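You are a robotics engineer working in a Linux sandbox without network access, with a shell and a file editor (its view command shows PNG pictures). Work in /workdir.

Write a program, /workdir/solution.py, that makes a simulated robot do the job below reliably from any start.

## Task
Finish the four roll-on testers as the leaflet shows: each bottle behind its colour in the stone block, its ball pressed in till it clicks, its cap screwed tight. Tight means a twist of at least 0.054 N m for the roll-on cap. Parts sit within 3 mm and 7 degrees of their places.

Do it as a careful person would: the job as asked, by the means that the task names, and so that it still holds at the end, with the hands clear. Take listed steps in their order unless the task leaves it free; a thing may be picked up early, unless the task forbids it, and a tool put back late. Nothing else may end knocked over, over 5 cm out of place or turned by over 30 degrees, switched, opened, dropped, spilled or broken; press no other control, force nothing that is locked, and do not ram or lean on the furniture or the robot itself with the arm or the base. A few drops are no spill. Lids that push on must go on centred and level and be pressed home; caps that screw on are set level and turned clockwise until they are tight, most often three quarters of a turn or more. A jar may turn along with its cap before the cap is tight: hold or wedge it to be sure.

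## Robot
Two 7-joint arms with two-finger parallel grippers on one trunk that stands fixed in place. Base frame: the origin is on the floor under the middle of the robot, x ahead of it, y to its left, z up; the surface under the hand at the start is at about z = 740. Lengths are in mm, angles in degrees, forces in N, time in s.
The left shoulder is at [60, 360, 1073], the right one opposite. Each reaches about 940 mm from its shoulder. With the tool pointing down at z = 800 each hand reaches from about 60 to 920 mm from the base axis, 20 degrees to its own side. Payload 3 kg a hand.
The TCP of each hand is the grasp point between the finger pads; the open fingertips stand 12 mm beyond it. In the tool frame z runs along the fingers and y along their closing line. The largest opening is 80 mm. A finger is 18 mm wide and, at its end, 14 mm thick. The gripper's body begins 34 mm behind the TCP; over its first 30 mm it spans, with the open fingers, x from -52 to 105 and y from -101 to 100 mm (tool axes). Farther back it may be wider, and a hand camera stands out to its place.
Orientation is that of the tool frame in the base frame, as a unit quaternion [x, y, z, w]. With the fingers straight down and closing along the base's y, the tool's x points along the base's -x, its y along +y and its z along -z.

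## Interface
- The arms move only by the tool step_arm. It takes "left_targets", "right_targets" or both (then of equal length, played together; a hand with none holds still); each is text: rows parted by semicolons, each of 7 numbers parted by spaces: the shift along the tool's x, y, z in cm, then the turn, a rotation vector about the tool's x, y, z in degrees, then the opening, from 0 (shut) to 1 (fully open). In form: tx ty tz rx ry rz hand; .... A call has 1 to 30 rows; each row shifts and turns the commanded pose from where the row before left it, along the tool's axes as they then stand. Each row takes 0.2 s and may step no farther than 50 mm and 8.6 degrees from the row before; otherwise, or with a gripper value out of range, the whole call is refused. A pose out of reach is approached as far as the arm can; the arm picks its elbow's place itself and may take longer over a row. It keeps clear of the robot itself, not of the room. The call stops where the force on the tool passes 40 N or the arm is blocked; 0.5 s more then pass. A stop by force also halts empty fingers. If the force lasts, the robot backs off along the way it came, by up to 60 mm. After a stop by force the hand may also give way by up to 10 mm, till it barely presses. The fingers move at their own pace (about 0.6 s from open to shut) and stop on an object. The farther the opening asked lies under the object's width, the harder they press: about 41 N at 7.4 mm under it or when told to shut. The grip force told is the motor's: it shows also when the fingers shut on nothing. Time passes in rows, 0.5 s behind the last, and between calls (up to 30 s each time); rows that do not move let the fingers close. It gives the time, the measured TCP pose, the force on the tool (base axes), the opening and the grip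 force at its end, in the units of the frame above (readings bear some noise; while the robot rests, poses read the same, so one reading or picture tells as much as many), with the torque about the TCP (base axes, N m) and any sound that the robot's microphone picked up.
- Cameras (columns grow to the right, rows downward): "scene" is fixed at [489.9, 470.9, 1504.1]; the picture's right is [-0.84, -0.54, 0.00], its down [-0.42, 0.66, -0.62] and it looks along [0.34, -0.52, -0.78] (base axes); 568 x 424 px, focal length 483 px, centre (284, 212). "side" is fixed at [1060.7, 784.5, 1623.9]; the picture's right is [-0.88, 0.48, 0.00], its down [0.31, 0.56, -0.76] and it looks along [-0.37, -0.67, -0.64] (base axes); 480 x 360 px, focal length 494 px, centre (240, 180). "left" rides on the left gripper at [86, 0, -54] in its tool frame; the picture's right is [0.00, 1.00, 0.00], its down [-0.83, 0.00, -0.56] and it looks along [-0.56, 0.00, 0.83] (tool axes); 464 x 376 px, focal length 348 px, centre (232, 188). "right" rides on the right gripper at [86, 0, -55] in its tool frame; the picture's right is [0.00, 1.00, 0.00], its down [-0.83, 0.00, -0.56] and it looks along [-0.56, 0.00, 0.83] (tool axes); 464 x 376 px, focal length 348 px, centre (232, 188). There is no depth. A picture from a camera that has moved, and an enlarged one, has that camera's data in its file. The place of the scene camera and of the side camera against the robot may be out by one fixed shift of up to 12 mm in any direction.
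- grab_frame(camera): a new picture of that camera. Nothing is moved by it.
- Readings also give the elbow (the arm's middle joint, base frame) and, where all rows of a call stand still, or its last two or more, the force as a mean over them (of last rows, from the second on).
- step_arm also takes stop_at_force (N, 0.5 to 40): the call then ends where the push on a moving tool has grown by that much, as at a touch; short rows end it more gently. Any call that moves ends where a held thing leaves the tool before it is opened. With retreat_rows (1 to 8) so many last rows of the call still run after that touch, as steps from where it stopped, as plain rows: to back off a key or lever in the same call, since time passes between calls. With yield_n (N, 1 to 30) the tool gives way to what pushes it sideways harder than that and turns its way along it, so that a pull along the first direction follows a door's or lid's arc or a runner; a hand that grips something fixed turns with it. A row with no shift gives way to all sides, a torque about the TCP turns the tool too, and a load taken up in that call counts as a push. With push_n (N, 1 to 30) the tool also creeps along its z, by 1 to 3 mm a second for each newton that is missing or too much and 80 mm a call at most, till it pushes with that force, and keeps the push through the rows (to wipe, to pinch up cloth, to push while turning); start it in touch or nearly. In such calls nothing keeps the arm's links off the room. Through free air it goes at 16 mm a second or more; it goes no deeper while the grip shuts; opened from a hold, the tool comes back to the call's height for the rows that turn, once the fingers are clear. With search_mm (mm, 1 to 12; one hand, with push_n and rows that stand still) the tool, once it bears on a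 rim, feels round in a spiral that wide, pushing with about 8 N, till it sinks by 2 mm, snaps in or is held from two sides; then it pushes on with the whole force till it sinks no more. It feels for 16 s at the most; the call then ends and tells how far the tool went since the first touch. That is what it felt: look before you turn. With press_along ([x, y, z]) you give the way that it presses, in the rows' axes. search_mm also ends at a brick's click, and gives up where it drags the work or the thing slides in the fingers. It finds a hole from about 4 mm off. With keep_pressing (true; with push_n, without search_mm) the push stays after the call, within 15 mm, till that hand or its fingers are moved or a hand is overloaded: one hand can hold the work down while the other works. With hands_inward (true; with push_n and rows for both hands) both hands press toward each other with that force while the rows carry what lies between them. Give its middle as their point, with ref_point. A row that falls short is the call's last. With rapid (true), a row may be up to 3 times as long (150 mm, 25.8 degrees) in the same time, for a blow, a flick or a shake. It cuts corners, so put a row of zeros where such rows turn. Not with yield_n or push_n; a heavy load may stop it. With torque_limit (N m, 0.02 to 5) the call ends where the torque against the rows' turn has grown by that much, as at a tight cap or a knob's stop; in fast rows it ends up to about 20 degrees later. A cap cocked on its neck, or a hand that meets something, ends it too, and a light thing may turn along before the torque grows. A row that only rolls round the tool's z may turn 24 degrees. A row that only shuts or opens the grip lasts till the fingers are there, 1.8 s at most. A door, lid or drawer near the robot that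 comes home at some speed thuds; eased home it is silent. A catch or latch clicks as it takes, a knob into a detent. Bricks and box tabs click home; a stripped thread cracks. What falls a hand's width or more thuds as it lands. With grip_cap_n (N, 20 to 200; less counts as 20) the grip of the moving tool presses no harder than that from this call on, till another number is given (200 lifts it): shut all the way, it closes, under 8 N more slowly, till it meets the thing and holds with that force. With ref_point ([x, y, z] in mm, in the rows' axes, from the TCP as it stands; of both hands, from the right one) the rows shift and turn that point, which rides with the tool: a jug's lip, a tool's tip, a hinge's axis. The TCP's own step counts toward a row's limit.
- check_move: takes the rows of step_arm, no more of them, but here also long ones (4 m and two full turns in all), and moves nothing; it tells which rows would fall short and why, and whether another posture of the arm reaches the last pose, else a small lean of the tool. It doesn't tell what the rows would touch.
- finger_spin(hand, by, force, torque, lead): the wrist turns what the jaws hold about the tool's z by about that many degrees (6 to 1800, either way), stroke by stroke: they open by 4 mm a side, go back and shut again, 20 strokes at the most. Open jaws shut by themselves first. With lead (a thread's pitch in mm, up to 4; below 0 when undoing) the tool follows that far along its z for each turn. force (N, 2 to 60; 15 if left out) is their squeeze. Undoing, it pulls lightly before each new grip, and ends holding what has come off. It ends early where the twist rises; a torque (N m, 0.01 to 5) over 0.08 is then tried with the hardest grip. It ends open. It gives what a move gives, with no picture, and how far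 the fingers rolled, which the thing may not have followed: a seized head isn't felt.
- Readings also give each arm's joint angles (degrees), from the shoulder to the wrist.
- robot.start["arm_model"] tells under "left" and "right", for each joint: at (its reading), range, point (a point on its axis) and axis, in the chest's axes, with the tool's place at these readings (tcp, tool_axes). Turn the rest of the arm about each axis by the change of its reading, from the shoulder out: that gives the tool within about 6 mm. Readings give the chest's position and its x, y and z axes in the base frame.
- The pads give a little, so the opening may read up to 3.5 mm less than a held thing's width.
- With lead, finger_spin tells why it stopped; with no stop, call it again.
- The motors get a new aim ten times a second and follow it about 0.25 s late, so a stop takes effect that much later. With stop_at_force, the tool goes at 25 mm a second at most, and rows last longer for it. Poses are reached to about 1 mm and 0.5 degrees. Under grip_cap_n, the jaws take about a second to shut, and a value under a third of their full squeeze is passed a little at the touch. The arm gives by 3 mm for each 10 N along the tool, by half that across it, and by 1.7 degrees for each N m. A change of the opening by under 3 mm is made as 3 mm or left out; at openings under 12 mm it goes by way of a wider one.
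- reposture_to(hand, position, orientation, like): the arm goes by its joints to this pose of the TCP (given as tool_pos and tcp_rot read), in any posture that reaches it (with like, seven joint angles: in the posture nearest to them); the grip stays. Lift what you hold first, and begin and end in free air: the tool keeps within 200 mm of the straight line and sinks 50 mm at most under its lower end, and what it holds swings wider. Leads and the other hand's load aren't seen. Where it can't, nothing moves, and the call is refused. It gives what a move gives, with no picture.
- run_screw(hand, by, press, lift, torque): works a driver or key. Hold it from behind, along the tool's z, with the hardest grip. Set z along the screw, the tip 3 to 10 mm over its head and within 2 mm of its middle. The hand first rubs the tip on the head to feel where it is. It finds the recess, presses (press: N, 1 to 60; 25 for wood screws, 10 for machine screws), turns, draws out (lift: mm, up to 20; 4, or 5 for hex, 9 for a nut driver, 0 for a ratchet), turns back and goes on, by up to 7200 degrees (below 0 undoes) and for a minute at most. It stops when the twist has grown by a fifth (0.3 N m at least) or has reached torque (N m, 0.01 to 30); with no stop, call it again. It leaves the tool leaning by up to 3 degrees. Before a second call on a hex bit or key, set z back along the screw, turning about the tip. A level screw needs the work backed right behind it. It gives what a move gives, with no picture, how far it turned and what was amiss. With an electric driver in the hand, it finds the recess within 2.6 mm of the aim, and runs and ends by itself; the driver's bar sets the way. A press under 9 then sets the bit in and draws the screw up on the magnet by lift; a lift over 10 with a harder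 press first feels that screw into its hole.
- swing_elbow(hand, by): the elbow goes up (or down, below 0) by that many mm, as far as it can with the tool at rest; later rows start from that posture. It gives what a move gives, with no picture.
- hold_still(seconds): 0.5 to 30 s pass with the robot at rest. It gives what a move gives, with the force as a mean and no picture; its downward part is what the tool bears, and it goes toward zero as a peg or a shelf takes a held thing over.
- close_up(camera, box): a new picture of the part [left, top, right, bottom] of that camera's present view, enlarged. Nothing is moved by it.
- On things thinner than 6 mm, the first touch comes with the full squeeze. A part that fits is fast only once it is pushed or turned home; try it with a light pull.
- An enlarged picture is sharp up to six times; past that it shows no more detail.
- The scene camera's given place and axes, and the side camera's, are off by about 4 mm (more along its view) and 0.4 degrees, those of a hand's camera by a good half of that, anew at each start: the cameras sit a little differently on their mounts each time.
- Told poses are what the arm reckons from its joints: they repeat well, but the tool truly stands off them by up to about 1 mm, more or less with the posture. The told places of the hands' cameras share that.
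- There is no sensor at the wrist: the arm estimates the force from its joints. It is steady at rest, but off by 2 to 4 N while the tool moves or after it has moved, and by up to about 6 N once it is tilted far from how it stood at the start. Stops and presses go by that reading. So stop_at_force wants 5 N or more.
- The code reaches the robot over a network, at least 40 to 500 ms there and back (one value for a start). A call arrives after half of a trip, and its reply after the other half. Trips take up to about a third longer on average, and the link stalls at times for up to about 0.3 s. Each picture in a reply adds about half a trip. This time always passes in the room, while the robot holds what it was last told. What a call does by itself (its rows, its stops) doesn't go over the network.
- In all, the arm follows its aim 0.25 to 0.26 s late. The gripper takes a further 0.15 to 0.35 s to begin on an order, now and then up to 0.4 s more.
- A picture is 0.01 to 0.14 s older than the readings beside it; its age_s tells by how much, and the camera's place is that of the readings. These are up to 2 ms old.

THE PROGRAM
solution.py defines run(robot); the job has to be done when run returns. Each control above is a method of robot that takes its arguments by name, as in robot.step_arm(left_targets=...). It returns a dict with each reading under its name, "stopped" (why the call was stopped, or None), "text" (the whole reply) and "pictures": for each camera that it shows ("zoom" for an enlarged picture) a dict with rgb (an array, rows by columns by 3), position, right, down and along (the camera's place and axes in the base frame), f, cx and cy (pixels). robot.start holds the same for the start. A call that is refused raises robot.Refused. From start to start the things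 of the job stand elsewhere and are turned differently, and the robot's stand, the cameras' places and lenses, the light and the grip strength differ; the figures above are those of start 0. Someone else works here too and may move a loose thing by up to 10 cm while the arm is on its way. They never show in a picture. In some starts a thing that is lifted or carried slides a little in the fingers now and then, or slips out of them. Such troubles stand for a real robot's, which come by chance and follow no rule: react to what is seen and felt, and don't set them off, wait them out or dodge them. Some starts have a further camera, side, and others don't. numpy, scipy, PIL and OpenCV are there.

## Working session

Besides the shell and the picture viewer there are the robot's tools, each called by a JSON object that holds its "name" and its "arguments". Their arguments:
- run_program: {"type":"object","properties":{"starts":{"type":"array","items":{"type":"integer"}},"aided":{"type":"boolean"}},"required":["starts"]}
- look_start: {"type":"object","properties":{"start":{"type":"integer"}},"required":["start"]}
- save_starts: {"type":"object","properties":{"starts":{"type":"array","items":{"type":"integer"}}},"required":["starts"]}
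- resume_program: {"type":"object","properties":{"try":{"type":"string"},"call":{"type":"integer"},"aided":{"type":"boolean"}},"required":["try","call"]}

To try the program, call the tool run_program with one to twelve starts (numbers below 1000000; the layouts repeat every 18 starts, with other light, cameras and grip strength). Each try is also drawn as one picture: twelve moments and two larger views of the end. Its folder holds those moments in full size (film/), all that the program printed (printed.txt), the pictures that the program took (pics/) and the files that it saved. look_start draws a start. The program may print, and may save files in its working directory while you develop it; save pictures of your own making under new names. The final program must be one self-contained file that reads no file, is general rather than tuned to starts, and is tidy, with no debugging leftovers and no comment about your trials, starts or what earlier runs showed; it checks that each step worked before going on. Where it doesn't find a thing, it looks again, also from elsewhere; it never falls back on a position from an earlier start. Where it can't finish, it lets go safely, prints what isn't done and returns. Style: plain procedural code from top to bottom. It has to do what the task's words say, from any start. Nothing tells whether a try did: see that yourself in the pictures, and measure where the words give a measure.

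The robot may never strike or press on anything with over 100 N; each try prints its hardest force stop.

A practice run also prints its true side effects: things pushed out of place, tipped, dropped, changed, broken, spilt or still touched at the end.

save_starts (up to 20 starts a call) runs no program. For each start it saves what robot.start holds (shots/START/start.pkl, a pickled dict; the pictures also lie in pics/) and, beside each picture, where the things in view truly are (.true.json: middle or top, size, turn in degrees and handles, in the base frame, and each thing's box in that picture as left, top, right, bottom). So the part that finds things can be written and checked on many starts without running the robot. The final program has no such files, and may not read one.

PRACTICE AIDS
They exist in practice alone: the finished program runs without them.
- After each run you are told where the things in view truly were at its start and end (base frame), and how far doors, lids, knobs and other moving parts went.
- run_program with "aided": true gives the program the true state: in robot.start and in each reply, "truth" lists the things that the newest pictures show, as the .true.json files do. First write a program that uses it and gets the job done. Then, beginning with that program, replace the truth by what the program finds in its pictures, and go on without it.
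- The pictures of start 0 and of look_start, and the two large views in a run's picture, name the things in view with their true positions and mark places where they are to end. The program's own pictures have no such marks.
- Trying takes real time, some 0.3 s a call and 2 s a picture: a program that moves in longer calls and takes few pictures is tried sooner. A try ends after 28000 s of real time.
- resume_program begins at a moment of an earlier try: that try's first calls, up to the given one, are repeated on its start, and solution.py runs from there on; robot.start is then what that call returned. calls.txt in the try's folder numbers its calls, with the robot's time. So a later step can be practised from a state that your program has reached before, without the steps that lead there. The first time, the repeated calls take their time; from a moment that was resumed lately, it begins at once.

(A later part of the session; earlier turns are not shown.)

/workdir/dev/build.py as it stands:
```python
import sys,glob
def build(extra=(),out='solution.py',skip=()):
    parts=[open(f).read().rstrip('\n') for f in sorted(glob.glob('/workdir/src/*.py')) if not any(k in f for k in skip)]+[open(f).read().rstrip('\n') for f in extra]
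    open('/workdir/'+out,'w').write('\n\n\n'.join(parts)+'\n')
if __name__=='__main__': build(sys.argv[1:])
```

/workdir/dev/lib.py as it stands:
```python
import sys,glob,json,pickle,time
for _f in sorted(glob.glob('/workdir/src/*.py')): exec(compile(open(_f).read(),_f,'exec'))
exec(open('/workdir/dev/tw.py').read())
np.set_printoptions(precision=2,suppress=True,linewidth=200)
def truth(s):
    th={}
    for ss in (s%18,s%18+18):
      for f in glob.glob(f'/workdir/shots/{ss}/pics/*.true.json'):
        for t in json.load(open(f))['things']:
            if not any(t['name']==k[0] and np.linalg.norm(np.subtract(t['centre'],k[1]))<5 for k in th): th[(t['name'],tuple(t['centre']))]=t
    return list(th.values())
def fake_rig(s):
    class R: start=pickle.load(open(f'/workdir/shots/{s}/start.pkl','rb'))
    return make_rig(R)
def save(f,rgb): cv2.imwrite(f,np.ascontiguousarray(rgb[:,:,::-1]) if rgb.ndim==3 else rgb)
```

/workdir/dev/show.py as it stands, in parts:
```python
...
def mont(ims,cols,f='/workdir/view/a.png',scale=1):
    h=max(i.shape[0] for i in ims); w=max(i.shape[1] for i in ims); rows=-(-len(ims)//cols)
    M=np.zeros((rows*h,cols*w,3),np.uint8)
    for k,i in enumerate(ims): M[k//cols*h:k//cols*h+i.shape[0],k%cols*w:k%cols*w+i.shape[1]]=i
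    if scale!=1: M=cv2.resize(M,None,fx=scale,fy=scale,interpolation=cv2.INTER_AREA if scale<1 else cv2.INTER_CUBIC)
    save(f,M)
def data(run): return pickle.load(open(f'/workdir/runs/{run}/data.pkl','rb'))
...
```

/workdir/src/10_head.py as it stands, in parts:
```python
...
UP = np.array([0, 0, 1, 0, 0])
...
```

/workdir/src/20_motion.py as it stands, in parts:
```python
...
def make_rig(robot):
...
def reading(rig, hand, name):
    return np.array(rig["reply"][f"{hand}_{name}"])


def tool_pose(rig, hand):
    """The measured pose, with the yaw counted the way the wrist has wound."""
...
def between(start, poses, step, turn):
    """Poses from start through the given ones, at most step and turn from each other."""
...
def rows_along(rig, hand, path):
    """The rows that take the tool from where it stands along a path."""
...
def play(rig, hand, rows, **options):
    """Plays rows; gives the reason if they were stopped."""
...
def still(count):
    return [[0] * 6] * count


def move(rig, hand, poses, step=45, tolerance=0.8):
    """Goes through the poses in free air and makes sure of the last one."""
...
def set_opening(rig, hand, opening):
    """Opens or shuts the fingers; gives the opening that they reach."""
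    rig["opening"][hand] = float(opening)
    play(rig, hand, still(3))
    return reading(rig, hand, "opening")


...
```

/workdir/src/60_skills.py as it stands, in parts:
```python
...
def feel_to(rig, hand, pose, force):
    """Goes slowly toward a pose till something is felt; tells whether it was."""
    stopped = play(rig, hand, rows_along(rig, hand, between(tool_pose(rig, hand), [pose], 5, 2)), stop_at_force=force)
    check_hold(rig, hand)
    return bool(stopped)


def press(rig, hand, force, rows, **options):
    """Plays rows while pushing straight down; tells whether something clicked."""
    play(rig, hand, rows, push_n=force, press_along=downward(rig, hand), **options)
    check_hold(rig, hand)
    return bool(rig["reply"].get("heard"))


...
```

```bash
cd /workdir; cat > dev/p.sh <<'E'
#!/bin/bash
# p.sh RUN [from-regex]
grep -v '^\.*$' /workdir/runs/$1/printed.txt | grep -v 'close_on>feel_to.*g [0-9.]* *$' | sed -e "s/the force on the tool changed.*/touch/; s/stopped in row [0-9]* ([a-z]* hand): //; s/; the commanded.*//; s/{'stop_at_force': \([0-9]*\)}/sf\1/; s/{'push_n': \([0-9]*\)}/p\1/; s/finish>//; s/bring>//; s/  */ /g" | awk -v r="${2:-.}" '$0~r{f=1} f' | cut -c1-${3:-170}
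E
chmod +x dev/p.sh; dev/p.sh 017_start14 'plan ball' | head -175
```

```text
#129 plan ball right cost 35 [ 812. -201.6 778.1 45. 16. ] [804.6 19. 837.2 30. 16. ] 
 straightened right [ 4.4 -33.1 -2.6 152.4 -1.6 60.7 -41.8]
 locate ball [ 811.2 -200.4 764.8 0. -0. ] moved [-0.8 1.2 0. 0. ] q 0.81 err [ 1.2 0.6 -0.2] tilt 0
 held: true-believed in tool frame [-1.4 0.2 0.9] tilt 0 believed 0
 block True [739. 42.9 767.6 168.3 -0. ]
 locate purple in block [805.4 19.1 784.6 -0. 0. ] moved [ 0.9 0. -0. -0. ] q 0.72 err [ 1.4 1.1 -0.4] tilt 0
 release [805.4 19.1 836.4 30. 16. ]
 #143 186s put_in>feel_to r sf6 [805.9, 19.4, 836.8] F [0.6, -1.9, 4.2] g 12.9 
 held: true-believed in tool frame [-0.6 -0.2 1.2] tilt 0 believed 0
 block True [738.7 42.8 767.5 168.2 -0. ]
 locate purple in block [805.1 19.1 784.5 -0. -0. ] moved [ 0.9 0.1 -0. -0. ] q 0.71 err [ 1.1 0.1 -0.5] tilt 0
 release [805.1 19.1 836.3 30. 16. ]
 #148 191s put_in>feel_to r sf6 [805.2, 19.2, 836.9] F [1.5, -0.6, 1.4] g 12.9 touch
 #149 193s press r p28 [807.4, 20.2, 835.7] F [-1.3, -2.0, 24.1] g 13.3 snap
 block True [738.9 43.1 767.6 168.3 -0. ]
 locate purple in block [805.4 19.6 784.6 0. -0. ] moved [ 0.9 0.3 -0. 0. ] q 0.73 err [ 1.4 0.6 -0.4] tilt 0
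 gauge ball 0 rise -1.06 err [ 1.4 0.7 -1. ] tilt 0
#154 plan ball right cost 27 [ 802.7 -245.6 777.2 45. 8. ] [759.4 28.6 835.5 15. 8. ] 
 locate ball [ 801.5 -244.6 764.8 0. -0. ] moved [-1.3 1. 0. 0. ] q 0.88 err [ 0.5 0.4 -0.2] tilt 0
 held: true-believed in tool frame [-0.6 0.1 1.1] tilt 1 believed 0
 block True [738.9 43. 768.2 168.3 -0. ]
 locate green in block [759.5 28.6 785.1 0. -0. ] moved [ 0.1 0. -0. 0. ] q 0.56 err [0.5 0.6 0.1] tilt 0
 release [759.5 28.6 836.1 15. 8. ]
 #166 214s put_in>feel_to r sf6 [760.5, 29.3, 836.5] F [0.2, -1.7, 5.4] g 13.3 
 held: true-believed in tool frame [-0.8 -0.1 0.6] tilt 0 believed -0
 block True [738.6 42.5 768.1 168.2 -0. ]
 locate green in block [759.4 28.2 785.1 0. -0. ] moved [ 0.3 0.2 -0. 0. ] q 0.56 err [0.4 0.2 0.1] tilt 0
 release [759.4 28.2 836. 15. 8. ]
 #172 220s put_in>feel_to r sf6 [760.3, 28.6, 836.3] F [-0.7, -0.8, 4.6] g 13.3 
 held: true-believed in tool frame [-1. 0. 0.7] tilt 0 believed -0
 block True [738.6 42.6 768.1 168.2 -0. ]
 locate green in block [759.5 28.3 785.1 0. -0. ] moved [ 0.3 0.2 -0. 0. ] q 0.53 err [0.5 0.3 0.1] tilt 0
 release [759.5 28.3 836. 15. 8. ]
 #177 226s put_in>feel_to r sf6 [760.1, 28.8, 836.7] F [-0.4, -0.5, 2.5] g 13.3 touch
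 #178 227s press r p28 [762.7, 29.2, 835.2] F [-0.9, -2.5, 24.4] g 13.3 snap
 block True [738.6 42.7 767.9 168.2 -0. ]
 locate green in block [759.8 28.6 784.8 0. 0. ] moved [ 0.8 0.4 -0. 0. ] q 0.65 err [ 0.8 0.6 -0.2] tilt 0
 gauge ball 1 rise -1.00 err [ 0.7 0.8 -0.6] tilt 0
#183 plan ball right cost 24 [ 792.7 -289.8 776. 45. 0. ] [714. 37.6 834.7 15. 0. ] 
 locate ball [ 792.8 -288.7 764.8 -0. -0. ] moved [ 0.1 1.1 0. -0. ] q 0.91 err [ 0.8 0.3 -0.2] tilt 0
 held: true-believed in tool frame [-1.4 -0.4 1.1] tilt 0 believed 0
 block True [738.8 42.5 767.9 168.3 -0. ]
 locate orange in block [714.5 37.4 784.9 -0. -0. ] moved [ 0.3 0. 0. -0. ] q 0.64 err [ 0.5 0.4 -0.1] tilt 0
 release [714.5 37.4 834.7 15. 0. ]
 #197 251s put_in>feel_to r sf6 [715.2, 37.9, 835.3] F [0.1, -0.6, 1.4] g 13.3 touch
 #198 253s press r p28 [717.4, 39.1, 833.7] F [-1.2, -2.3, 25.4] g 13.3 snap
 block True [738.7 42.1 767.9 168.2 -0. ]
 locate orange in block [713. 37.1 784.9 0. 0. ] moved [-1.1 0.1 -0. 0. ] q 0.60 err [-1. -0.9 -0.1] tilt 0
 gauge ball 2 rise 1.39 err [-1. -0.8 1.8] tilt 0
#203 plan ball right cost 23 [ 783.7 -334.5 776. 15. 0. ] [669.1 46.4 834.7 15. 0. ] 
 locate ball [ 783.2 -333.3 764.7 0. 0. ] moved [-0.6 1.1 -0. 0. ] q 0.93 err [-0.8 0.7 -0.3] tilt 0
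 held: true-believed in tool frame [1.4 0.5 0.7] tilt 0 believed -0
 block False [738.7 42.1 767.9 168.2 -0. ]
 locate pink in block [669.6 46.1 784.9 0. -0. ] moved [ 0.5 -0.3 -0. 0. ] q 0.56 err [ 0.6 0.1 -0.1] tilt 0
 release [669.6 46.1 834.7 15. -0. ]
 #215 276s put_in>feel_to r sf6 [670.1, 46.8, 834.8] F [-1.0, -1.2, 5.8] g 12.9 
 held: true-believed in tool frame [ 0.7 -0.5 1.2] tilt 0 believed 0
 block True [738.9 42.4 767.7 168.4 -0. ]
 locate pink in block [669.6 46.5 784.7 0. -0. ] moved [0.3 0.1 0. 0. ] q 0.62 err [ 0.6 0.5 -0.3] tilt 0
 release [669.6 46.5 834.5 15. -0. ]
 #222 283s put_in>feel_to r sf6 [669.6, 46.4, 835.1] F [0.2, -0.2, 0.8] g 12.9 touch
 #223 284s press r p28 [672.3, 48.1, 833.6] F [-1.6, -4.0, 24.8] g 12.9 snap
 block True [738.7 42.3 767.8 168.2 -0. ]
 locate pink in block [669.6 47.3 784.8 -0. 0. ] moved [ 0.5 0.7 0. -0. ] q 0.63 err [ 0.6 0.3 -0.2] tilt 0
 gauge ball 3 rise -0.45 err [ 0.4 0.3 -0.1] tilt 0
#228 plan cap right cost 12 [ 794.8 -128.1 764.7 45. 16. ] [804.2 18.4 834.3 30. 16. ] 
 locate cap [ 795.6 -127.5 754.2 0. 0. ] moved [ 0.8 0.6 -0. 0. ] q 0.92 err [0.6 0.5 0.2] tilt 0
 ribs 0.02 0.57
 held: true-believed in tool frame [-1.6 -0.3 1.5] tilt 1 believed 0
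 block True [738.9 42.7 767.6 168.3 -0. ]
 locate purple in block [805.2 19.2 784.6 -0. -0. ] moved [ 0.7 0.3 -0. -0. ] q 0.66 err [ 1.2 0.2 -0.4] tilt 0
 release [805.2 19.2 834.1 30. 16. ]
 #240 306s put_in>feel_to r sf6 [805.3, 19.5, 839.4] F [0.0, -0.4, 0.8] g 19.9 touch
#245 arc left [804.4 18.9 839.4 45. 16. ] -90.0
 block True [739.3 42.5 767.6 168.7 -0. ]
 locate purple in block [805.5 19.1 784.6 0. 0. ] moved [ 0.5 -0. 0. 0. ] q 0.79 err [ 1.5 1.1 -0.4] tilt 0
 gauge cap 0 rise 5.93 err [ 1.3 1.1 -0.5] tilt 0
 label [0 0 0 0 0 0 0 0 0 0 0 0 0 0 0]
 #252 327s screw_tight>press l p28 [807.6, 16.1, 837.1] F [-8.2, -0.9, 29.3] g 20.3 
purple tester, cap: the left arm fell short by 21 mm and 0 degrees
#273 SURVEY table 739.7 block [739.5 41.3 767.7 168.3 0. ] holder [ 795.4 -267.3 761.7 -101.8 0. ] leaflet [879.6 14.5 739.7 -84.5 0. ] missing 0 [{'bottle': 0, 'ball': 0
 cap[722 -73 750 141 -90] cap[597 -61 754 0 0] cap[ 602 -115 754 0 0]
#274 arc left [805. 17.5 840.2 30. 16. ] -90.0
 straightened left [ 0.8 -32.9 0.7 152.3 0.7 60.7 -43.9]
 block True [738.8 42.7 767.6 168.6 0. ]
 locate purple in block [805.2 20. 784.6 0. 0. ] moved [ 0.7 0.8 -0. 0. ] q 0.71 err [ 1.2 1. -0.4] tilt 0
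 gauge cap 0 rise 4.83 err [ 1. 1.1 -0.6] tilt 0
 label [0 0 0 0 0 0 0 0 0 0 0 0 0 0 0]
 #283 366s screw_tight>press l p28 [806.6, 18.3, 836.5] F [-7.6, 0.5, 27.9] g 20.3 
 #289 380s screw_tight>press l p28 [806.7, 18.7, 836.3] F [-6.6, -1.2, 26.9] g 19.9 
purple tester, cap: the left arm fell short by 20 mm and 0 degrees
#310 SURVEY table 739.7 block [739. 41.6 767.7 168.3 0. ] holder [ 795.1 -267.6 761.7 -101.1 0. ] leaflet [879. 14. 739.7 -84.4 0. ] missing 0 [{'bottle': 0, 'ball': 0, '
 cap[597 -61 754 0 0] cap[ 602 -115 754 0 0] cap[721 -72 750 140 -90]
#311 arc left [ 804.5 17.8 838.2 -150. -24. ] -210.0
 block True [739.7 42. 768.2 168.6 0. ]
 locate purple in block [805.3 18.6 785.2 0. 0. ] moved [0. 0. 0. 0.] q 0.00 err [ 0.3 -0.4 0.2] tilt 0
purple tester, cap: the bottle is not where it was seen
 straightened left [14.3 19. 5.4 89.4 5.4 92.7 19.1]
 straightened right [ 0.9 -33. 0.6 152.4 0.5 60.6 -43.6]
#337 SURVEY table 739.7 block [739.6 41.2 767.7 168.3 0. ] holder [ 795.9 -267.5 761.7 -101. 0. ] leaflet [880.4 13.6 739.7 -84. 0. ] missing 0 [{'bottle': 0, 'ball': 0, 
 cap[ 603 -115 754 0 0] cap[722 -73 750 141 -90] cap[597 -62 754 0 0]
#338 arc left [805.1 17.5 836.2 15. 16. ] -75.0
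 straightened left [ 0.9 -33.2 0.6 152.4 0.3 60.7 -43.9]
 block True [743.1 42. 767.8 168.6 0. ]
 locate purple in block [806.2 20.1 784.8 0. -0. ] moved [-2.5 1.6 0. 0. ] q 0.77 err [ 1.2 1.1 -0.2] tilt 0
 gauge cap 0 rise 2.94 err [ 1.1 1.2 -0.3] tilt 0
 label [0 0 0 0 0 0 0 0 0 0 0 0 0 8 8]
 #346 445s screw_tight>press l p28 [807.6, 18.1, 836.3] F [-8.8, -1.1, 27.6] g 19.9 
purple tester, cap: the left arm fell short by 21 mm and 0 degrees
#367 SURVEY table 739.7 block [739.5 42. 767.7 168.3 0. ] holder [ 796.8 -265.9 761.7 -101.6 0. ] leaflet [880.2 14. 739.7 -84.1 0. ] missing 0 [{'bottle': 0, 'ball': 0, 
 cap[722 -72 750 140 -90] cap[597 -61 754 0 0] cap[ 602 -115 754 0 0]
#368 arc right [805. 18.2 840.2 210. -24. ] 150.0
 block True [739.1 42.9 767.5 168.3 0. ]
 locate purple in block [804.7 19.1 784.5 0. 0. ] moved [0. 0. 0. 0.] q 0.00 err [-0.3 0.1 -0.5] tilt 0
purple tester, cap: the bottle is not where it was seen
 straightened right [12.5 19. 7.4 89.2 4.8 92.7 19.3]
#392 SURVEY table 739.7 block [739.3 41.3 767.7 168.5 0. ] holder [ 794.1 -267.5 761.7 -101.8 0. ] leaflet [879.2 14. 739.7 -84.6 0. ] missing 0 [{'bottle': 0, 'ball': 0,
 cap[597 -61 754 0 0] cap[ 602 -115 754 0 0] cap[721 -73 750 140 -90]
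#393 plan cap left cost 3 [597. -61.3 764.7 -75. 0. ] [759.9 26.9 834.2 -30. 0. ] 
 straightened left [ 1. -33.2 0.7 152.3 0.4 60.9 -43.5]
 locate cap [597.9 -61.4 754.3 -0. 0. ] moved [ 0.9 -0.1 0. -0. ] q 0.94 err [ 0.9 -0.4 0.3] tilt 0
 ribs -0.12 0.85
 held: true-believed in tool frame [-0.9 -0.9 -0.2] tilt 0 believed 0
 block True [739.3 42.3 767.9 168.6 -0. ]
 locate green in block [760.3 28.3 784.9 0. 0. ] moved [ 0.5 0.4 -0. 0. ] q 0.83 err [ 0.3 0.3 -0.1] tilt 0
 release [760.3 28.3 834.4 -30. -0. ]
 #406 518s put_in>feel_to l sf6 [760.3, 28.3, 840.4] F [-1.5, 0.0, -0.1] g 19.9 touch
#410 arc left [759.8 28. 840.4 30. 0. ] -60.0
 block True [738.7 42.4 767.8 168.6 -0. ]
 locate green in block [759.2 28.1 784.8 0. 0. ] moved [-0.1 0.1 0. 0. ] q 0.87 err [ 0.2 0.1 -0.2] tilt 0
 gauge cap 1 rise 5.87 err [ 0.1 0.3 -0.3] tilt 0
 label [0 0 0 0 0 0 0 0 0 0 0 0 0 0 0]
 #418 535s screw_tight>press l p28 [762.0, 26.7, 837.9] F [-3.8, -1.1, 28.7] g 19.9 
green tester, cap: the left arm fell short by 21 mm and 0 degrees
#439 SURVEY table 739.7 block [739.3 41.2 767.7 168.4 0. ] holder [ 795.1 -266.8 761.7 -101.6 0. ] leaflet [879.2 13.3 739.7 -84.3 0. ] missing 0 [{'bottle': 0, 'ball': 0
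 cap[721 -73 750 141 -90] cap[ 602 -115 754 0 0]
#440 arc left [759.8 26.8 834.2 30. 0. ] -60.0
 straightened left [ 4.3 -33.2 -2.4 152.5 -1.5 60.5 -42. ]
 block True [738.7 42.5 767.9 168.6 -0. ]
 locate green in block [759.8 28.9 784.9 -0. 0. ] moved [ 0.5 0.7 -0. -0. ] q 0.78 err [ 0.8 0.9 -0.1] tilt 0
 gauge cap 1 rise 5.03 err [ 0.8 1. -0. ] tilt 0
 label [0 0 0 0 0 0 0 0 0 0 0 0 0 0 0]
 #449 573s screw_tight>press l p28 [763.0, 26.6, 838.3] F [-4.1, 0.4, 27.3] g 19.9 
green tester, cap: the left arm fell short by 20 mm and 0 degrees
 straightened right [ 4.2 -33. -2.5 152.4 -1.5 60.5 -42.1]
#472 SURVEY table 739.7 block [739.8 41.4 767.7 168.3 0. ] holder [ 796.2 -267.2 761.7 -101.8 0. ] leaflet [880.1 13.6 739.7 -84.4 0. ] missing 0 [{'bottle': 0, 'ball': 0
 cap[ 602 -116 754 0 0] cap[722 -73 750 140 -90]
#473 arc right [760.3 26.9 834.2 210. -8. ] 120.0
 block True [738.9 42.6 767.7 168.3 0. ]
 locate green in block [759.3 29. 784.7 -0. 0. ] moved [-0.1 0.8 0. -0. ] q 0.69 err [ 0.3 -0. -0.3] tilt 0
 gauge cap 1 rise 3.98 err [ 0.2 -0.2 -1.3] tilt 0
 label [2 0 0 0 0 6 7 8 9 9 9 9 9 9 9]
 #480 612s screw_tight>press r p28 [761.1, 29.8, 836.2] F [-3.7, -5.7, 28.1] g 20.3 
 #486 624s screw_tight>press r p28 [761.4, 29.3, 835.7] F [-3.5, -6.9, 27.4] g 19.9 
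 #492 636s screw_tight>press r p28 [762.3, 28.0, 835.9] F [-2.5, -6.2, 27.2] g 20.3 
green tester, cap: the right arm fell short by 20 mm and 1 degrees
 straightened right [14.5 18.7 5. 90.1 5.3 92.1 18.9]
#515 SURVEY table 739.7 block [740.1 41.2 767.7 168.3 0. ] holder [ 796.1 -266.9 761.7 -102. 0. ] leaflet [880.3 14.3 739.7 -84.4 0. ] missing 0 [{'bottle': 0, 'ball': 0,
 cap[722 -73 750 139 -90] cap[ 602 -115 754 0 0]
#516 arc left [760.7 26.7 834.2 0. 0. ] -60.0
 straightened left [ 0.9 -33.1 0.7 152.4 0.6 60.7 -43.5]
 block True [738.9 42.5 767.9 168.5 -0. ]
 locate green in block [759.8 29. 784.9 -0. 0. ] moved [ 0.3 0.9 -0. -0. ] q 0.84 err [ 0.8 0. -0.1] tilt 0
 gauge cap 1 rise 2.02 err [ 0.8 0.2 -0. ] tilt 0
 label [0 0 0 0 0 0 0 0 0 0 0 0 0 0 3]
 #526 680s screw_tight>press l p28 [762.2, 26.5, 836.4] F [-5.2, 1.1, 26.6] g 19.6 
 #532 690s screw_tight>press l p28 [763.0, 25.6, 834.1] F [-5.7, -0.2, 29.1] g 20.3 
green tester, cap: the left arm fell short by 20 mm and 1 degrees
 straightened right [ 1. -33.1 0.6 152.5 0.5 60.6 -43.6]
#555 SURVEY table 739.7 block [739.4 41.3 767.7 168.2 0. ] holder [ 795.9 -267. 761.7 -101.8 0. ] leaflet [879.6 13.7 739.7 -84.4 0. ] missing 0 [{'bottle': 0, 'ball': 0,
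 cap[722 -73 750 139 -90] cap[ 602 -115 754 0 0]
#556 arc right [759.9 26.9 834.2 180. -8. ] 135.0
 block True [739.3 42.7 767.6 168.3 -0. ]
 locate green in block [761. 29.1 784.6 0. -0. ] moved [ 1.2 0.8 -0. 0. ] q 0.69 err [ 2. 0.1 -0.4] tilt 0
 gauge cap 1 rise 3.21 err [1.9 0.2 0.8] tilt 0
```

```bash
cd /workdir; dev/p.sh 017_start14 '#556 arc' | grep -v 'block True\|in block' | head -90 | cut -c1-150; dev/p.sh 017_start14 | head -120 | grep 'put_in\|tester\|gauge bot\|plan [pgo]' | cut -c1-130
```

```text
#556 arc right [759.9 26.9 834.2 180. -8. ] 135.0
 gauge cap 1 rise 3.21 err [1.9 0.2 0.8] tilt 0
 label [3 0 0 0 0 0 0 7 8 9 8 9 9 9 9]
 #563 725s screw_tight>press r p28 [762.5, 28.9, 836.8] F [-3.1, -8.2, 27.1] g 19.9 
 #570 736s screw_tight>press r p28 [763.8, 28.2, 836.7] F [-6.0, -8.3, 27.7] g 19.9 
green tester, cap: the right arm fell short by 20 mm and 0 degrees
 straightened right [14.6 18.6 5. 89.8 5.3 92.3 18.9]
#593 SURVEY table 739.7 block [739.6 41.6 767.7 168.3 0. ] holder [ 795.7 -267.4 761.7 -101. 0. ] leaflet [879.9 13.9 739.7 -84.4 0. ] missing 0 [{'bo
 cap[ 602 -115 754 0 0] cap[722 -73 750 140 -90]
#594 plan cap right cost 0 [ 602.3 -115.1 764.7 15. 0. ] [715. 36.4 834.2 15. 0. ] 
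 straightened right [ 0.9 -32.9 0.5 152.1 0.5 60.9 -43.8]
 locate cap [ 602.3 -115. 754.2 0. 0. ] moved [-0. 0. -0.1 0. ] q 0.95 err [ 0.3 -0. 0.2] tilt 0
 ribs 0.05 0.67
 held: true-believed in tool frame [-0.5 0. -0. ] tilt 0 believed -0
 release [713.3 37.4 834.4 15. -0. ]
 #609 785s put_in>feel_to r sf6 [713.9, 37.4, 839.8] F [0.2, -3.8, 1.2] g 20.3 touch
#613 arc right [713.9 37.2 839.8 30. 0. ] -60.0
 gauge cap 2 rise -1.70 err [-1.1 -0.6 -7.9] tilt 0
 label [0 0 0 0 0 9 9 9 9 9 9 9 9 9 9]
 #619 798s screw_tight>press r p28 [715.3, 37.4, 831.7] F [-2.2, -3.9, 26.0] g 19.6 
 #625 809s screw_tight>press r p28 [714.9, 37.8, 833.1] F [-4.3, -4.3, 28.1] g 19.6 
 gauge cap 2 rise -1.75 err [-1.1 -0.4 -6.8] tilt 0
 label [0 0 0 0 8 9 9 9 9 9 9 8 8 7 6]
#631 plan cap right cost 47 [716.8 -68.4 757.1 -40.3 -30. ] [ 561.5 -120. 757.1 180. -30. ] RELAY
 locate cap [721.7 -72.5 750.2 144.1 -90. ] moved [-0.1 0.1 -0. 4.3] q 0.66 err [-0.3 0.5 0.2] tilt 90
 ribs 0.98 0.44
 ribs 0.92 0.16
#635 plan cap right cost 49 [727. -76.2 756.1 -34.2 -15. ] [ 586.5 -195. 756.2 0. -15. ] RELAY
 locate cap [721.6 -72.3 750.2 145.1 90. ] moved [-0.1 0.3 0. -0.6] q 0.79 err [-0.4 0.7 0.2] tilt 90
 ribs 0.42 0.94
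 held: true-believed in tool frame [ 0.2 0.6 -0.2] tilt 90 believed -90
 #645 838s set_down>feel_to r sf5 [586.4, -195.2, 756.6] F [0.7, -1.3, 1.3] g 19.6 touch
#648 plan cap right cost 27 [ 586.5 -195. 757.2 0. -35. ] [662.5 44.8 830.4 15. 55. ] 
 locate cap [ 579.8 -197.9 750.2 0. -90. ] moved [-0.2 -2.9 0. 0. ] q 0.83 err [-0.2 0.1 0.2] tilt 89
 ribs -0.05 0.99
 held: true-believed in tool frame [-1.1 0.7 -0.1] tilt 2 believed 0
 release [667.4 46.6 830.4 15. 55. ]
 #662 860s put_in>feel_to r sf6 [667.4, 47.2, 854.2] F [0.5, -0.2, 1.5] g 20.3 touch
 #663 877s put_in>press r {'push_n': 9, 'search_mm': 3} [670.4, 46.6, 854.3] F [-0.9, -1.6, 7.8] g 20.3 
 held: true-believed in tool frame [-1. 0.2 -0.5] tilt 1 believed 0
 release [667.3 46.1 830.2 15. 55. ]
 #670 885s put_in>feel_to r sf6 [668.2, 45.9, 854.2] F [0.4, -0.4, 0.9] g 20.3 touch
 #671 902s put_in>press r {'push_n': 9, 'search_mm': 3} [667.5, 43.9, 853.9] F [0.8, 1.1, 7.3] g 20.3 
 held: true-believed in tool frame [-0.6 -0.2 0.3] tilt 1 believed 0
 release [667.9 45.9 830.4 15. 55. ]
 #677 909s put_in>feel_to r sf6 [667.5, 46.5, 853.8] F [1.8, -1.5, 2.9] g 20.3 touch
 #678 926s put_in>press r {'push_n': 9, 'search_mm': 3} [669.8, 47.2, 854.1] F [0.2, -0.8, 7.6] g 20.3 
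pink tester, cap: the cap does not go into its place
 held: true-believed in tool frame [ 0.2 -0.1 -0.3] tilt 89 believed -90
 #684 934s lay_aside>set_down>feel_to r sf5 [484.6, 59.8, 757.2] F [0.3, -1.9, 2.7] g 20.3 touch
 straightened left [ 1. -33.1 0.6 152.4 0.4 60.7 -43.6]
#707 SURVEY table 739.7 block [740.5 41.6 767.7 168.3 0. ] holder [ 794.9 -267.3 761.7 -102.1 0. ] leaflet [880.6 13.7 739.7 -85. 0. ] missing 0 [{'bo
 cap[481 54 750 46 -90]
#708 plan cap left cost 29 [485.4 59.1 757.2 45.6 -35. ] [664.1 47.6 830.2 -15. 55. ] 
 locate cap [479.6 54.3 750.2 44.9 -90. ] moved [-1.2 -0.1 -0. -0.7] q 0.89 err [-0.4 0.3 0.2] tilt 89
 ribs 0.32 0.98
 held: true-believed in tool frame [ 0.5 -1.3 1.4] tilt 1 believed -0
 release [665.5 48. 830.6 -15. 55. ]
 #719 977s put_in>feel_to l sf6 [664.6, 47.8, 835.5] F [-4.5, 1.9, 1.1] g 19.9 touch
 straightened left [ 98.6 48.3 -65.7 118.3 146.8 11.7 -98.1]
#726 arc right [670.4 45.8 839.5 210. -8. ] 120.0
 gauge cap 3 rise 5.03 err [-0.2 0.5 -1.2] tilt 0
 label [0 0 0 0 0 0 0 0 0 0 0 0 0 0 0]
 #732 1002s screw_tight>press r p28 [671.8, 48.0, 837.7] F [-3.1, -5.4, 25.9] g 20.3 
 #738 1014s screw_tight>press r p28 [671.4, 47.0, 837.3] F [-4.3, -6.2, 28.0] g 19.9 
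 #744 1026s screw_tight>press r p28 [671.7, 47.4, 836.2] F [-3.0, -4.8, 28.6] g 20.3 
 #750 1037s screw_tight>press r p28 [672.1, 48.0, 835.9] F [-4.7, -6.0, 27.8] g 20.3 
 #756 1049s screw_tight>press r p28 [671.9, 47.5, 835.1] F [-5.0, -7.4, 28.2] g 19.9 
 #762 1060s screw_tight>press r p28 [672.2, 47.9, 834.6] F [-5.2, -6.9, 29.3] g 19.9 
 #768 1072s screw_tight>press r p28 [671.8, 48.2, 834.4] F [-5.6, -6.7, 28.6] g 20.3 
 #774 1084s screw_tight>press r p28 [671.3, 48.2, 833.2] F [-4.8, -6.3, 26.9] g 19.9 
 #780 1095s screw_tight>press r p28 [672.0, 47.2, 833.0] F [-4.0, -6.8, 26.9] g 19.9 
 gauge cap 3 rise -0.83 err [-0.7 0.1 -1. ] tilt 0
 label [1 0 0 0 0 0 0 0 0 0 0 0 0 0 0]
 label [1 0 0 0 0 0 0 0 0 0 0 0 0 0 0]
 #789 1110s screw_tight>press r p28 [671.8, 47.9, 831.4] F [-0.6, -6.1, 26.1] g 20.3 
 #795 1121s screw_tight>press r p28 [672.4, 47.2, 833.7] F [-2.4, -8.1, 29.3] g 19.9 
 gauge cap 3 rise -1.13 err [ 1.1 0.6 -1.5] tilt 0
 label [1 0 0 1 4 5 6 6 8 9 9 9 9 9 8]
Not done: purple cap, green cap
elbow min y -426.9
#55 plan purple left cost 7 [538.9 129. 788.7 -30. 16. ] [804.4 18.8 798.7 -30. 16. ] 
 #65 77s put_in>feel_to l sf6 [805.2, 19.3, 798.6] F [-2.7, 0.3, 4.8] g 19.2 
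 #70 83s put_in>feel_to l sf6 [805.5, 19.1, 815.2] F [-1.1, 0.1, -0.2] g 19.2 touch
 #71 86s put_in>press l {'push_n': 9, 'search_mm': 3} [805.1, 19.4, 798.6] F [-1.7, 0.7, 0.4] g 19.2 it sank and bears again, or i
 gauge bottle 0 rise 0.05 err [ 1.1 0.8 -0.2] tilt 0
#77 plan green left cost 6 [733.2 148.6 788.7 75. 8. ] [759.8 28.2 798.7 -15. 8. ] 
 #89 114s put_in>feel_to l sf6 [759.7, 28.6, 798.7] F [-0.4, 1.0, 0.1] g 19.2 touch
 gauge bottle 1 rise -0.28 err [ 0.3 0.1 -0.4] tilt 0
#95 plan orange left cost 3 [737.1 191.6 788.7 -45. 0. ] [713.9 37.3 798.9 -15. 0. ] 
 #106 136s put_in>feel_to l sf6 [715.1, 37.3, 799.4] F [0.5, -0.2, 0.9] g 19.2 touch
 gauge bottle 2 rise -0.00 err [ 0.4 0.1 -0.2] tilt 0
#112 plan pink left cost 2 [708. 246.6 788.7 -15. 0. ] [669.1 46.3 798.8 -15. 0. ] 
 #122 158s put_in>feel_to l sf6 [669.3, 47.2, 799.0] F [-0.8, 2.2, 0.6] g 19.2 touch
 gauge bottle 3 rise -0.92 err [ 0.3 0.2 -0.5] tilt 0
 #143 186s put_in>feel_to r sf6 [805.9, 19.4, 836.8] F [0.6, -1.9, 4.2] g 12.9 
 #148 191s put_in>feel_to r sf6 [805.2, 19.2, 836.9] F [1.5, -0.6, 1.4] g 12.9 touch
 #166 214s put_in>feel_to r sf6 [760.5, 29.3, 836.5] F [0.2, -1.7, 5.4] g 13.3 
 #172 220s put_in>feel_to r sf6 [760.3, 28.6, 836.3] F [-0.7, -0.8, 4.6] g 13.3 
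 #177 226s put_in>feel_to r sf6 [760.1, 28.8, 836.7] F [-0.4, -0.5, 2.5] g 13.3 touch
 #197 251s put_in>feel_to r sf6 [715.2, 37.9, 835.3] F [0.1, -0.6, 1.4] g 13.3 touch
 #215 276s put_in>feel_to r sf6 [670.1, 46.8, 834.8] F [-1.0, -1.2, 5.8] g 12.9 
 #222 283s put_in>feel_to r sf6 [669.6, 46.4, 835.1] F [0.2, -0.2, 0.8] g 12.9 touch
```

```bash
cd /workdir; cat > dev/x1.py <<'E'
np.set_printoptions(precision=1,suppress=True,linewidth=200)
def run(robot):
    r=robot.hold_still(seconds=0.5)
    print('arm_model' in robot.start)
    rig=dict(robot=robot,reply=r,shoulder={'left':np.array([60,360,1073.]),'right':np.array([60,-360,1073.])},opening={'left':0.,'right':80.},load={'left':None,'right':None})
    h='left'
    def sh(t): print(t,tool_pose(rig,h),reading(rig,h,'ft_force'),rig['reply']['stopped'],[l for l in rig['reply']['text'].split('\n') if ':' not in l[:28] or 'fall' in l][:3])
    sh('start'); start=tool_pose(rig,h)
    press(rig,h,28,rows_along(rig,h,between(start,[start-[0,0,0,123,0]],10,8))); sh('pressed')
    set_opening(rig,h,35); sh('open')
    play(rig,h,rows_along(rig,h,between(tool_pose(rig,h),[start+UP*3],45,8))+still(1)); sh('back')
    play(rig,h,still(3)); sh('still')
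    print('.\n'*30)
E
python3 dev/build.py dev/x1.py; cd dev; python3 - <<'E'
from show import *
d=data('017_start14'); ims=[]
for e in d['log']:
    if e['tag'] in('gauge','aim') and 605<e['n']<722: print(e['n'],e['tag'],e['tool']); ims.append(e['pic']['rgb'])
mont(ims[:3]+ims[3:4]+ims[5:7],3)
E
```

```text
606 aim [714.5   36.1  887.5   14.82  -0.03]
615 gauge [714.1   37.3  877.8   29.66  -0.02]
630 gauge [713.9   38.3  878.2   29.91  -0.06]
658 aim [589.9  24.7 882.4  14.9  55.4]
666 aim [590.4   27.   883.6   15.22  55.19]
674 aim [591.7   25.5  883.8   15.27  55.07]
716 aim [591.4   66.9  883.3  -15.1   54.84]
```

{"name": "resume_program", "arguments": {"try": "017_start14", "call": 251}}

```text
start 14: the program ran to its end; ended at 335 s after 5 calls; force stops 0; side effects: none; picture: runs/018_start14/film.png
truly, at the start (base frame, mm): stone tester block middle [739.0, 43.0, 754.0], turned 168.0 degrees; lavender roll-on bottle middle [539.0, 129.0, 775.0], turned 157.0 degrees; mint roll-on bottle middle [733.0, 148.0, 775.0], turned -115.0 degrees; calendula roll-on bottle middle [737.0, 190.0, 775.0], turned -68.0 degrees; rose roll-on bottle middle [709.0, 246.0, 775.0], turned -77.0 degrees; roller ball middle [810.0, -201.0, 765.0], turned -101.0 degrees; roll-on cap middle [722.0, -73.0, 750.0], turned -36.0 degrees; roller ball middle [802.0, -246.0, 765.0], turned -101.0 degrees; roll-on cap middle [795.0, -128.0, 754.0], turned -68.0 degrees; roller ball middle [793.0, -290.0, 765.0], turned -101.0 degrees; roll-on cap middle [597.0, -61.0, 754.0], turned -78.0 degrees; roller ball middle [784.0, -334.0, 765.0], turned -101.0 degrees; roll-on cap middle [602.0, -115.0, 754.0], turned -113.0 degrees; roller ball holder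 middle [797.0, -268.0, 751.0], turned -101.0 degrees; nettle dropper bottle middle [696.0, 511.0, 791.0], turned -112.0 degrees; ginger pill bottle middle [762.0, 511.0, 775.0], turned -79.0 degrees
truly, at the end (base frame, mm): stone tester block middle [739.0, 43.0, 754.0], turned 168.0 degrees; lavender roll-on bottle middle [804.0, 19.0, 785.0], turned 147.0 degrees; mint roll-on bottle middle [759.0, 28.0, 785.0], turned 155.0 degrees; calendula roll-on bottle middle [714.0, 38.0, 785.0], turned -38.0 degrees; rose roll-on bottle middle [669.0, 47.0, 785.0], turned -78.0 degrees; roller ball middle [804.0, 19.0, 823.0], turned -125.0 degrees; roll-on cap middle [722.0, -73.0, 750.0], turned -36.0 degrees; roller ball middle [759.0, 28.0, 823.0], turned -131.0 degrees; roll-on cap middle [804.0, 19.0, 829.0], turned 152.0 degrees; roller ball middle [714.0, 38.0, 823.0], turned -131.0 degrees; roll-on cap middle [597.0, -61.0, 754.0], turned -78.0 degrees; roller ball middle [669.0, 47.0, 823.0], turned -102.0 degrees; roll-on cap middle [602.0, -115.0, 754.0], turned -113.0 degrees; roll-on tester leaflet middle [974.0, 22.0, 873.0], turned -84.0 degrees; roller ball holder middle [797.0, -267.0, 751.0], turned -101.0 degrees
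True
start [805.3  18.5 838.8  44.7  16.2] [0.1 0.3 0.4] None []
pressed [807.1  16.2 836.8 -78.4  17.1] [-8.   0.6 29.1] None ["left joints allow a turn about the tool's z of: [160.0, -180.0]"]
open [806.9  15.7 837.2 -78.4  16.8] [-1.  -0.3 -0.4] None ["left joints allow a turn about the tool's z of: [160.0, -180.0]"]
back [804.   21.4 820.5  45.2  16.6] [ 0.   0.  -0.3] None ["left joints allow a turn about the tool's z of: [290.0, -40.0]"]
still [804.   21.4 820.6  45.1  16.6] [-0.1  0.  -0.3] None ["left joints allow a turn about the tool's z of: [290.0, -40.0]"]
.
.
.
.
.
.
.
.
.
.
.
.
.
.
.
.
.
.
.
.
.
.
.
.
.
.
.
.
.
.
```

View /workdir/view/a.png

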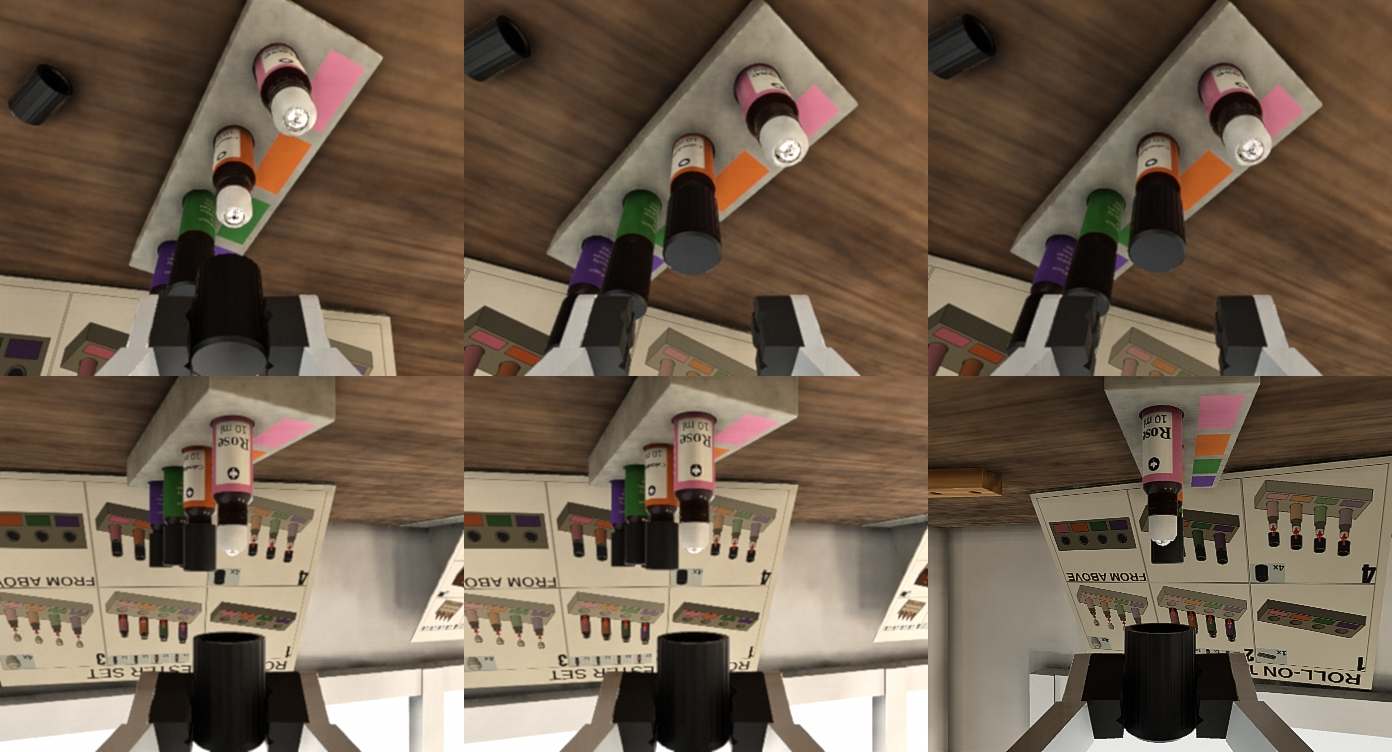

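```bash
cd /workdir; cat > dev/x1.py <<'E'
np.set_printoptions(precision=1,suppress=True,linewidth=200)
def run(robot):
    r=robot.hold_still(seconds=0.5)
    rig=make_rig(robot); rig['reply']=r; rig['opening']['left']=0.
    h='left'
    def sh(t): print(t,rig['reply']['clock'],tool_pose(rig,h),reading(rig,h,'ft_force'),reading(rig,h,'torque')[2],rig['reply']['stopped'],[(k,v) for k,v in rig['reply'].items() if k not in r and 'allow' not in k])
    sh('start'); start=tool_pose(rig,h)
    press(rig,h,28,rows_along(rig,h,between(start,[start-[0,0,0,60,0]],10,8))); sh('pressed')
    rig['reply']=robot.hold_still(seconds=1); sh('held')
    play(rig,h,still(2)); sh('still closed')
    set_opening(rig,h,35); sh('open')
    play(rig,h,still(3)); sh('still')
    play(rig,h,[[0,0,-0.01,0,0,0]]); sh('tiny')
    play(rig,h,[[0,0,0,0,0,-1]]); sh('roll')
    move(rig,h,[start]); sh('start'); set_opening(rig,h,0)
    press(rig,h,28,rows_along(rig,h,between(start,[start-[0,0,0,60,0]],10,8))); sh('pressed')
    press(rig,h,2,still(4)); sh('eased')
    set_opening(rig,h,35); sh('open')
    play(rig,h,[[0,0,-0.01,0,0,0]]); sh('tiny')
    move(rig,h,[start]); sh('start'); set_opening(rig,h,0)
    press(rig,h,28,rows_along(rig,h,between(start,[start-[0,0,0,60,0]],10,8))); sh('pressed')
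    play(rig,h,[[0,0,-0.01,0,0,0]]); sh('tiny closed')
    set_opening(rig,h,35); sh('open')
    play(rig,h,[[0,0,-0.01,0,0,0]]); sh('tiny')
    open('o.txt','w').write('')
    print('.\n'*3)
E
python3 dev/build.py dev/x1.py
```

```text
(no output)
```

{"name": "resume_program", "arguments": {"try": "017_start14", "call": 251}}

```text
start 14: the program ran to its end; ended at 355 s after 21 calls; force stops 0; side effects: none; picture: runs/019_start14/film.png
truly, at the start (base frame, mm): stone tester block middle [739.0, 43.0, 754.0], turned 168.0 degrees; lavender roll-on bottle middle [539.0, 129.0, 775.0], turned 157.0 degrees; mint roll-on bottle middle [733.0, 148.0, 775.0], turned -115.0 degrees; calendula roll-on bottle middle [737.0, 190.0, 775.0], turned -68.0 degrees; rose roll-on bottle middle [709.0, 246.0, 775.0], turned -77.0 degrees; roller ball middle [810.0, -201.0, 765.0], turned -101.0 degrees; roll-on cap middle [722.0, -73.0, 750.0], turned -36.0 degrees; roller ball middle [802.0, -246.0, 765.0], turned -101.0 degrees; roll-on cap middle [795.0, -128.0, 754.0], turned -68.0 degrees; roller ball middle [793.0, -290.0, 765.0], turned -101.0 degrees; roll-on cap middle [597.0, -61.0, 754.0], turned -78.0 degrees; roller ball middle [784.0, -334.0, 765.0], turned -101.0 degrees; roll-on cap middle [602.0, -115.0, 754.0], turned -113.0 degrees; roller ball holder middle [797.0, -268.0, 751.0], turned -101.0 degrees; nettle dropper bottle middle [696.0, 511.0, 791.0], turned -112.0 degrees; ginger pill bottle middle [762.0, 511.0, 775.0], turned -79.0 degrees
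truly, at the end (base frame, mm): stone tester block middle [739.0, 43.0, 754.0], turned 168.0 degrees; lavender roll-on bottle middle [804.0, 19.0, 785.0], turned 145.0 degrees; mint roll-on bottle middle [759.0, 28.0, 785.0], turned 155.0 degrees; calendula roll-on bottle middle [714.0, 38.0, 785.0], turned -38.0 degrees; rose roll-on bottle middle [669.0, 47.0, 785.0], turned -78.0 degrees; roll-on cap middle [722.0, -73.0, 750.0], turned -36.0 degrees; roller ball middle [759.0, 28.0, 823.0], turned -131.0 degrees; roll-on cap middle [804.0, 19.0, 828.0], turned 93.0 degrees; roller ball middle [714.0, 38.0, 823.0], turned -131.0 degrees; roll-on cap middle [597.0, -61.0, 754.0], turned -78.0 degrees; roller ball middle [669.0, 47.0, 823.0], turned -102.0 degrees; roll-on cap middle [602.0, -115.0, 754.0], turned -113.0 degrees; roll-on tester leaflet middle [974.0, 22.0, 873.0], turned -84.0 degrees; roller ball holder middle [797.0, -267.0, 751.0], turned -101.0 degrees
start 324.2 [805.3  18.5 838.8  44.7  16.2] [0.1 0.3 0.4] 0.18 None []
pressed 326.4 [808.   17.6 837.5 -15.4  17. ] [-2.7  0.9 24.5] 0.26 None []
held 328.0 [808.5  17.6 837.4 -15.5  17.1] [-4.1  2.7 27.8] 0.14 None []
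still closed 328.9 [808.5  17.6 837.5 -15.5  17.1] [-2.9  2.1 26.4] 0.14 None []
open 331.2 [808.9  17.6 838.1 -15.4  17. ] [-1.7  0.1 -0.1] 0.03 None []
still 332.4 [808.9  17.6 838.2 -15.4  17. ] [-1.7  0.1 -0.1] 0.04 None []
tiny 333.2 [805.1  17.9 818.4 -15.4  16.3] [-0.6 -0.7 -0.5] 0.06 None []
roll 334.0 [805.6  18.7 817.9 -14.4  16.1] [-0.9 -0.5 -0.6] 0.07 None []
start 336.4 [805.3  18.1 838.4  44.8  16.1] [-1.   0.4  0.1] 0.17 None []
pressed 340.0 [807.2  17.9 837.2 -15.2  16.9] [-5.6  3.8 25.7] 0.05 None []
eased 341.4 [806.6  18.3 837.8 -15.3  17. ] [ 1.3 -1.6  4.3] 0.1 None []
open 343.2 [806.5  18.3 837.8 -15.4  17. ] [-0.3 -0.7 -0.6] 0.09 None []
tiny 344.0 [805.7  19.  834.9 -15.3  16.6] [-0.2 -0.1  0.1] 0.1 None []
start 347.4 [805.6  18.6 838.3  44.8  16.3] [-1.1 -0.6 -1.4] -0.02 None []
pressed 351.2 [807.7  17.8 837.8 -15.2  17.2] [-2.7  2.4 26.8] 0.17 None []
tiny closed 352.0 [808.1  17.8 837.8 -15.2  17.3] [-2.4  3.2 27.4] 0.2 None []
open 354.2 [807.9  18.  838.2 -15.1  17.3] [-0.8  0.3 -0.3] 0.13 None []
tiny 355.1 [805.   18.5 818.2 -15.2  16.2] [ 0.4  1.5 -0.4] 0.08 None []
.
.
.
```

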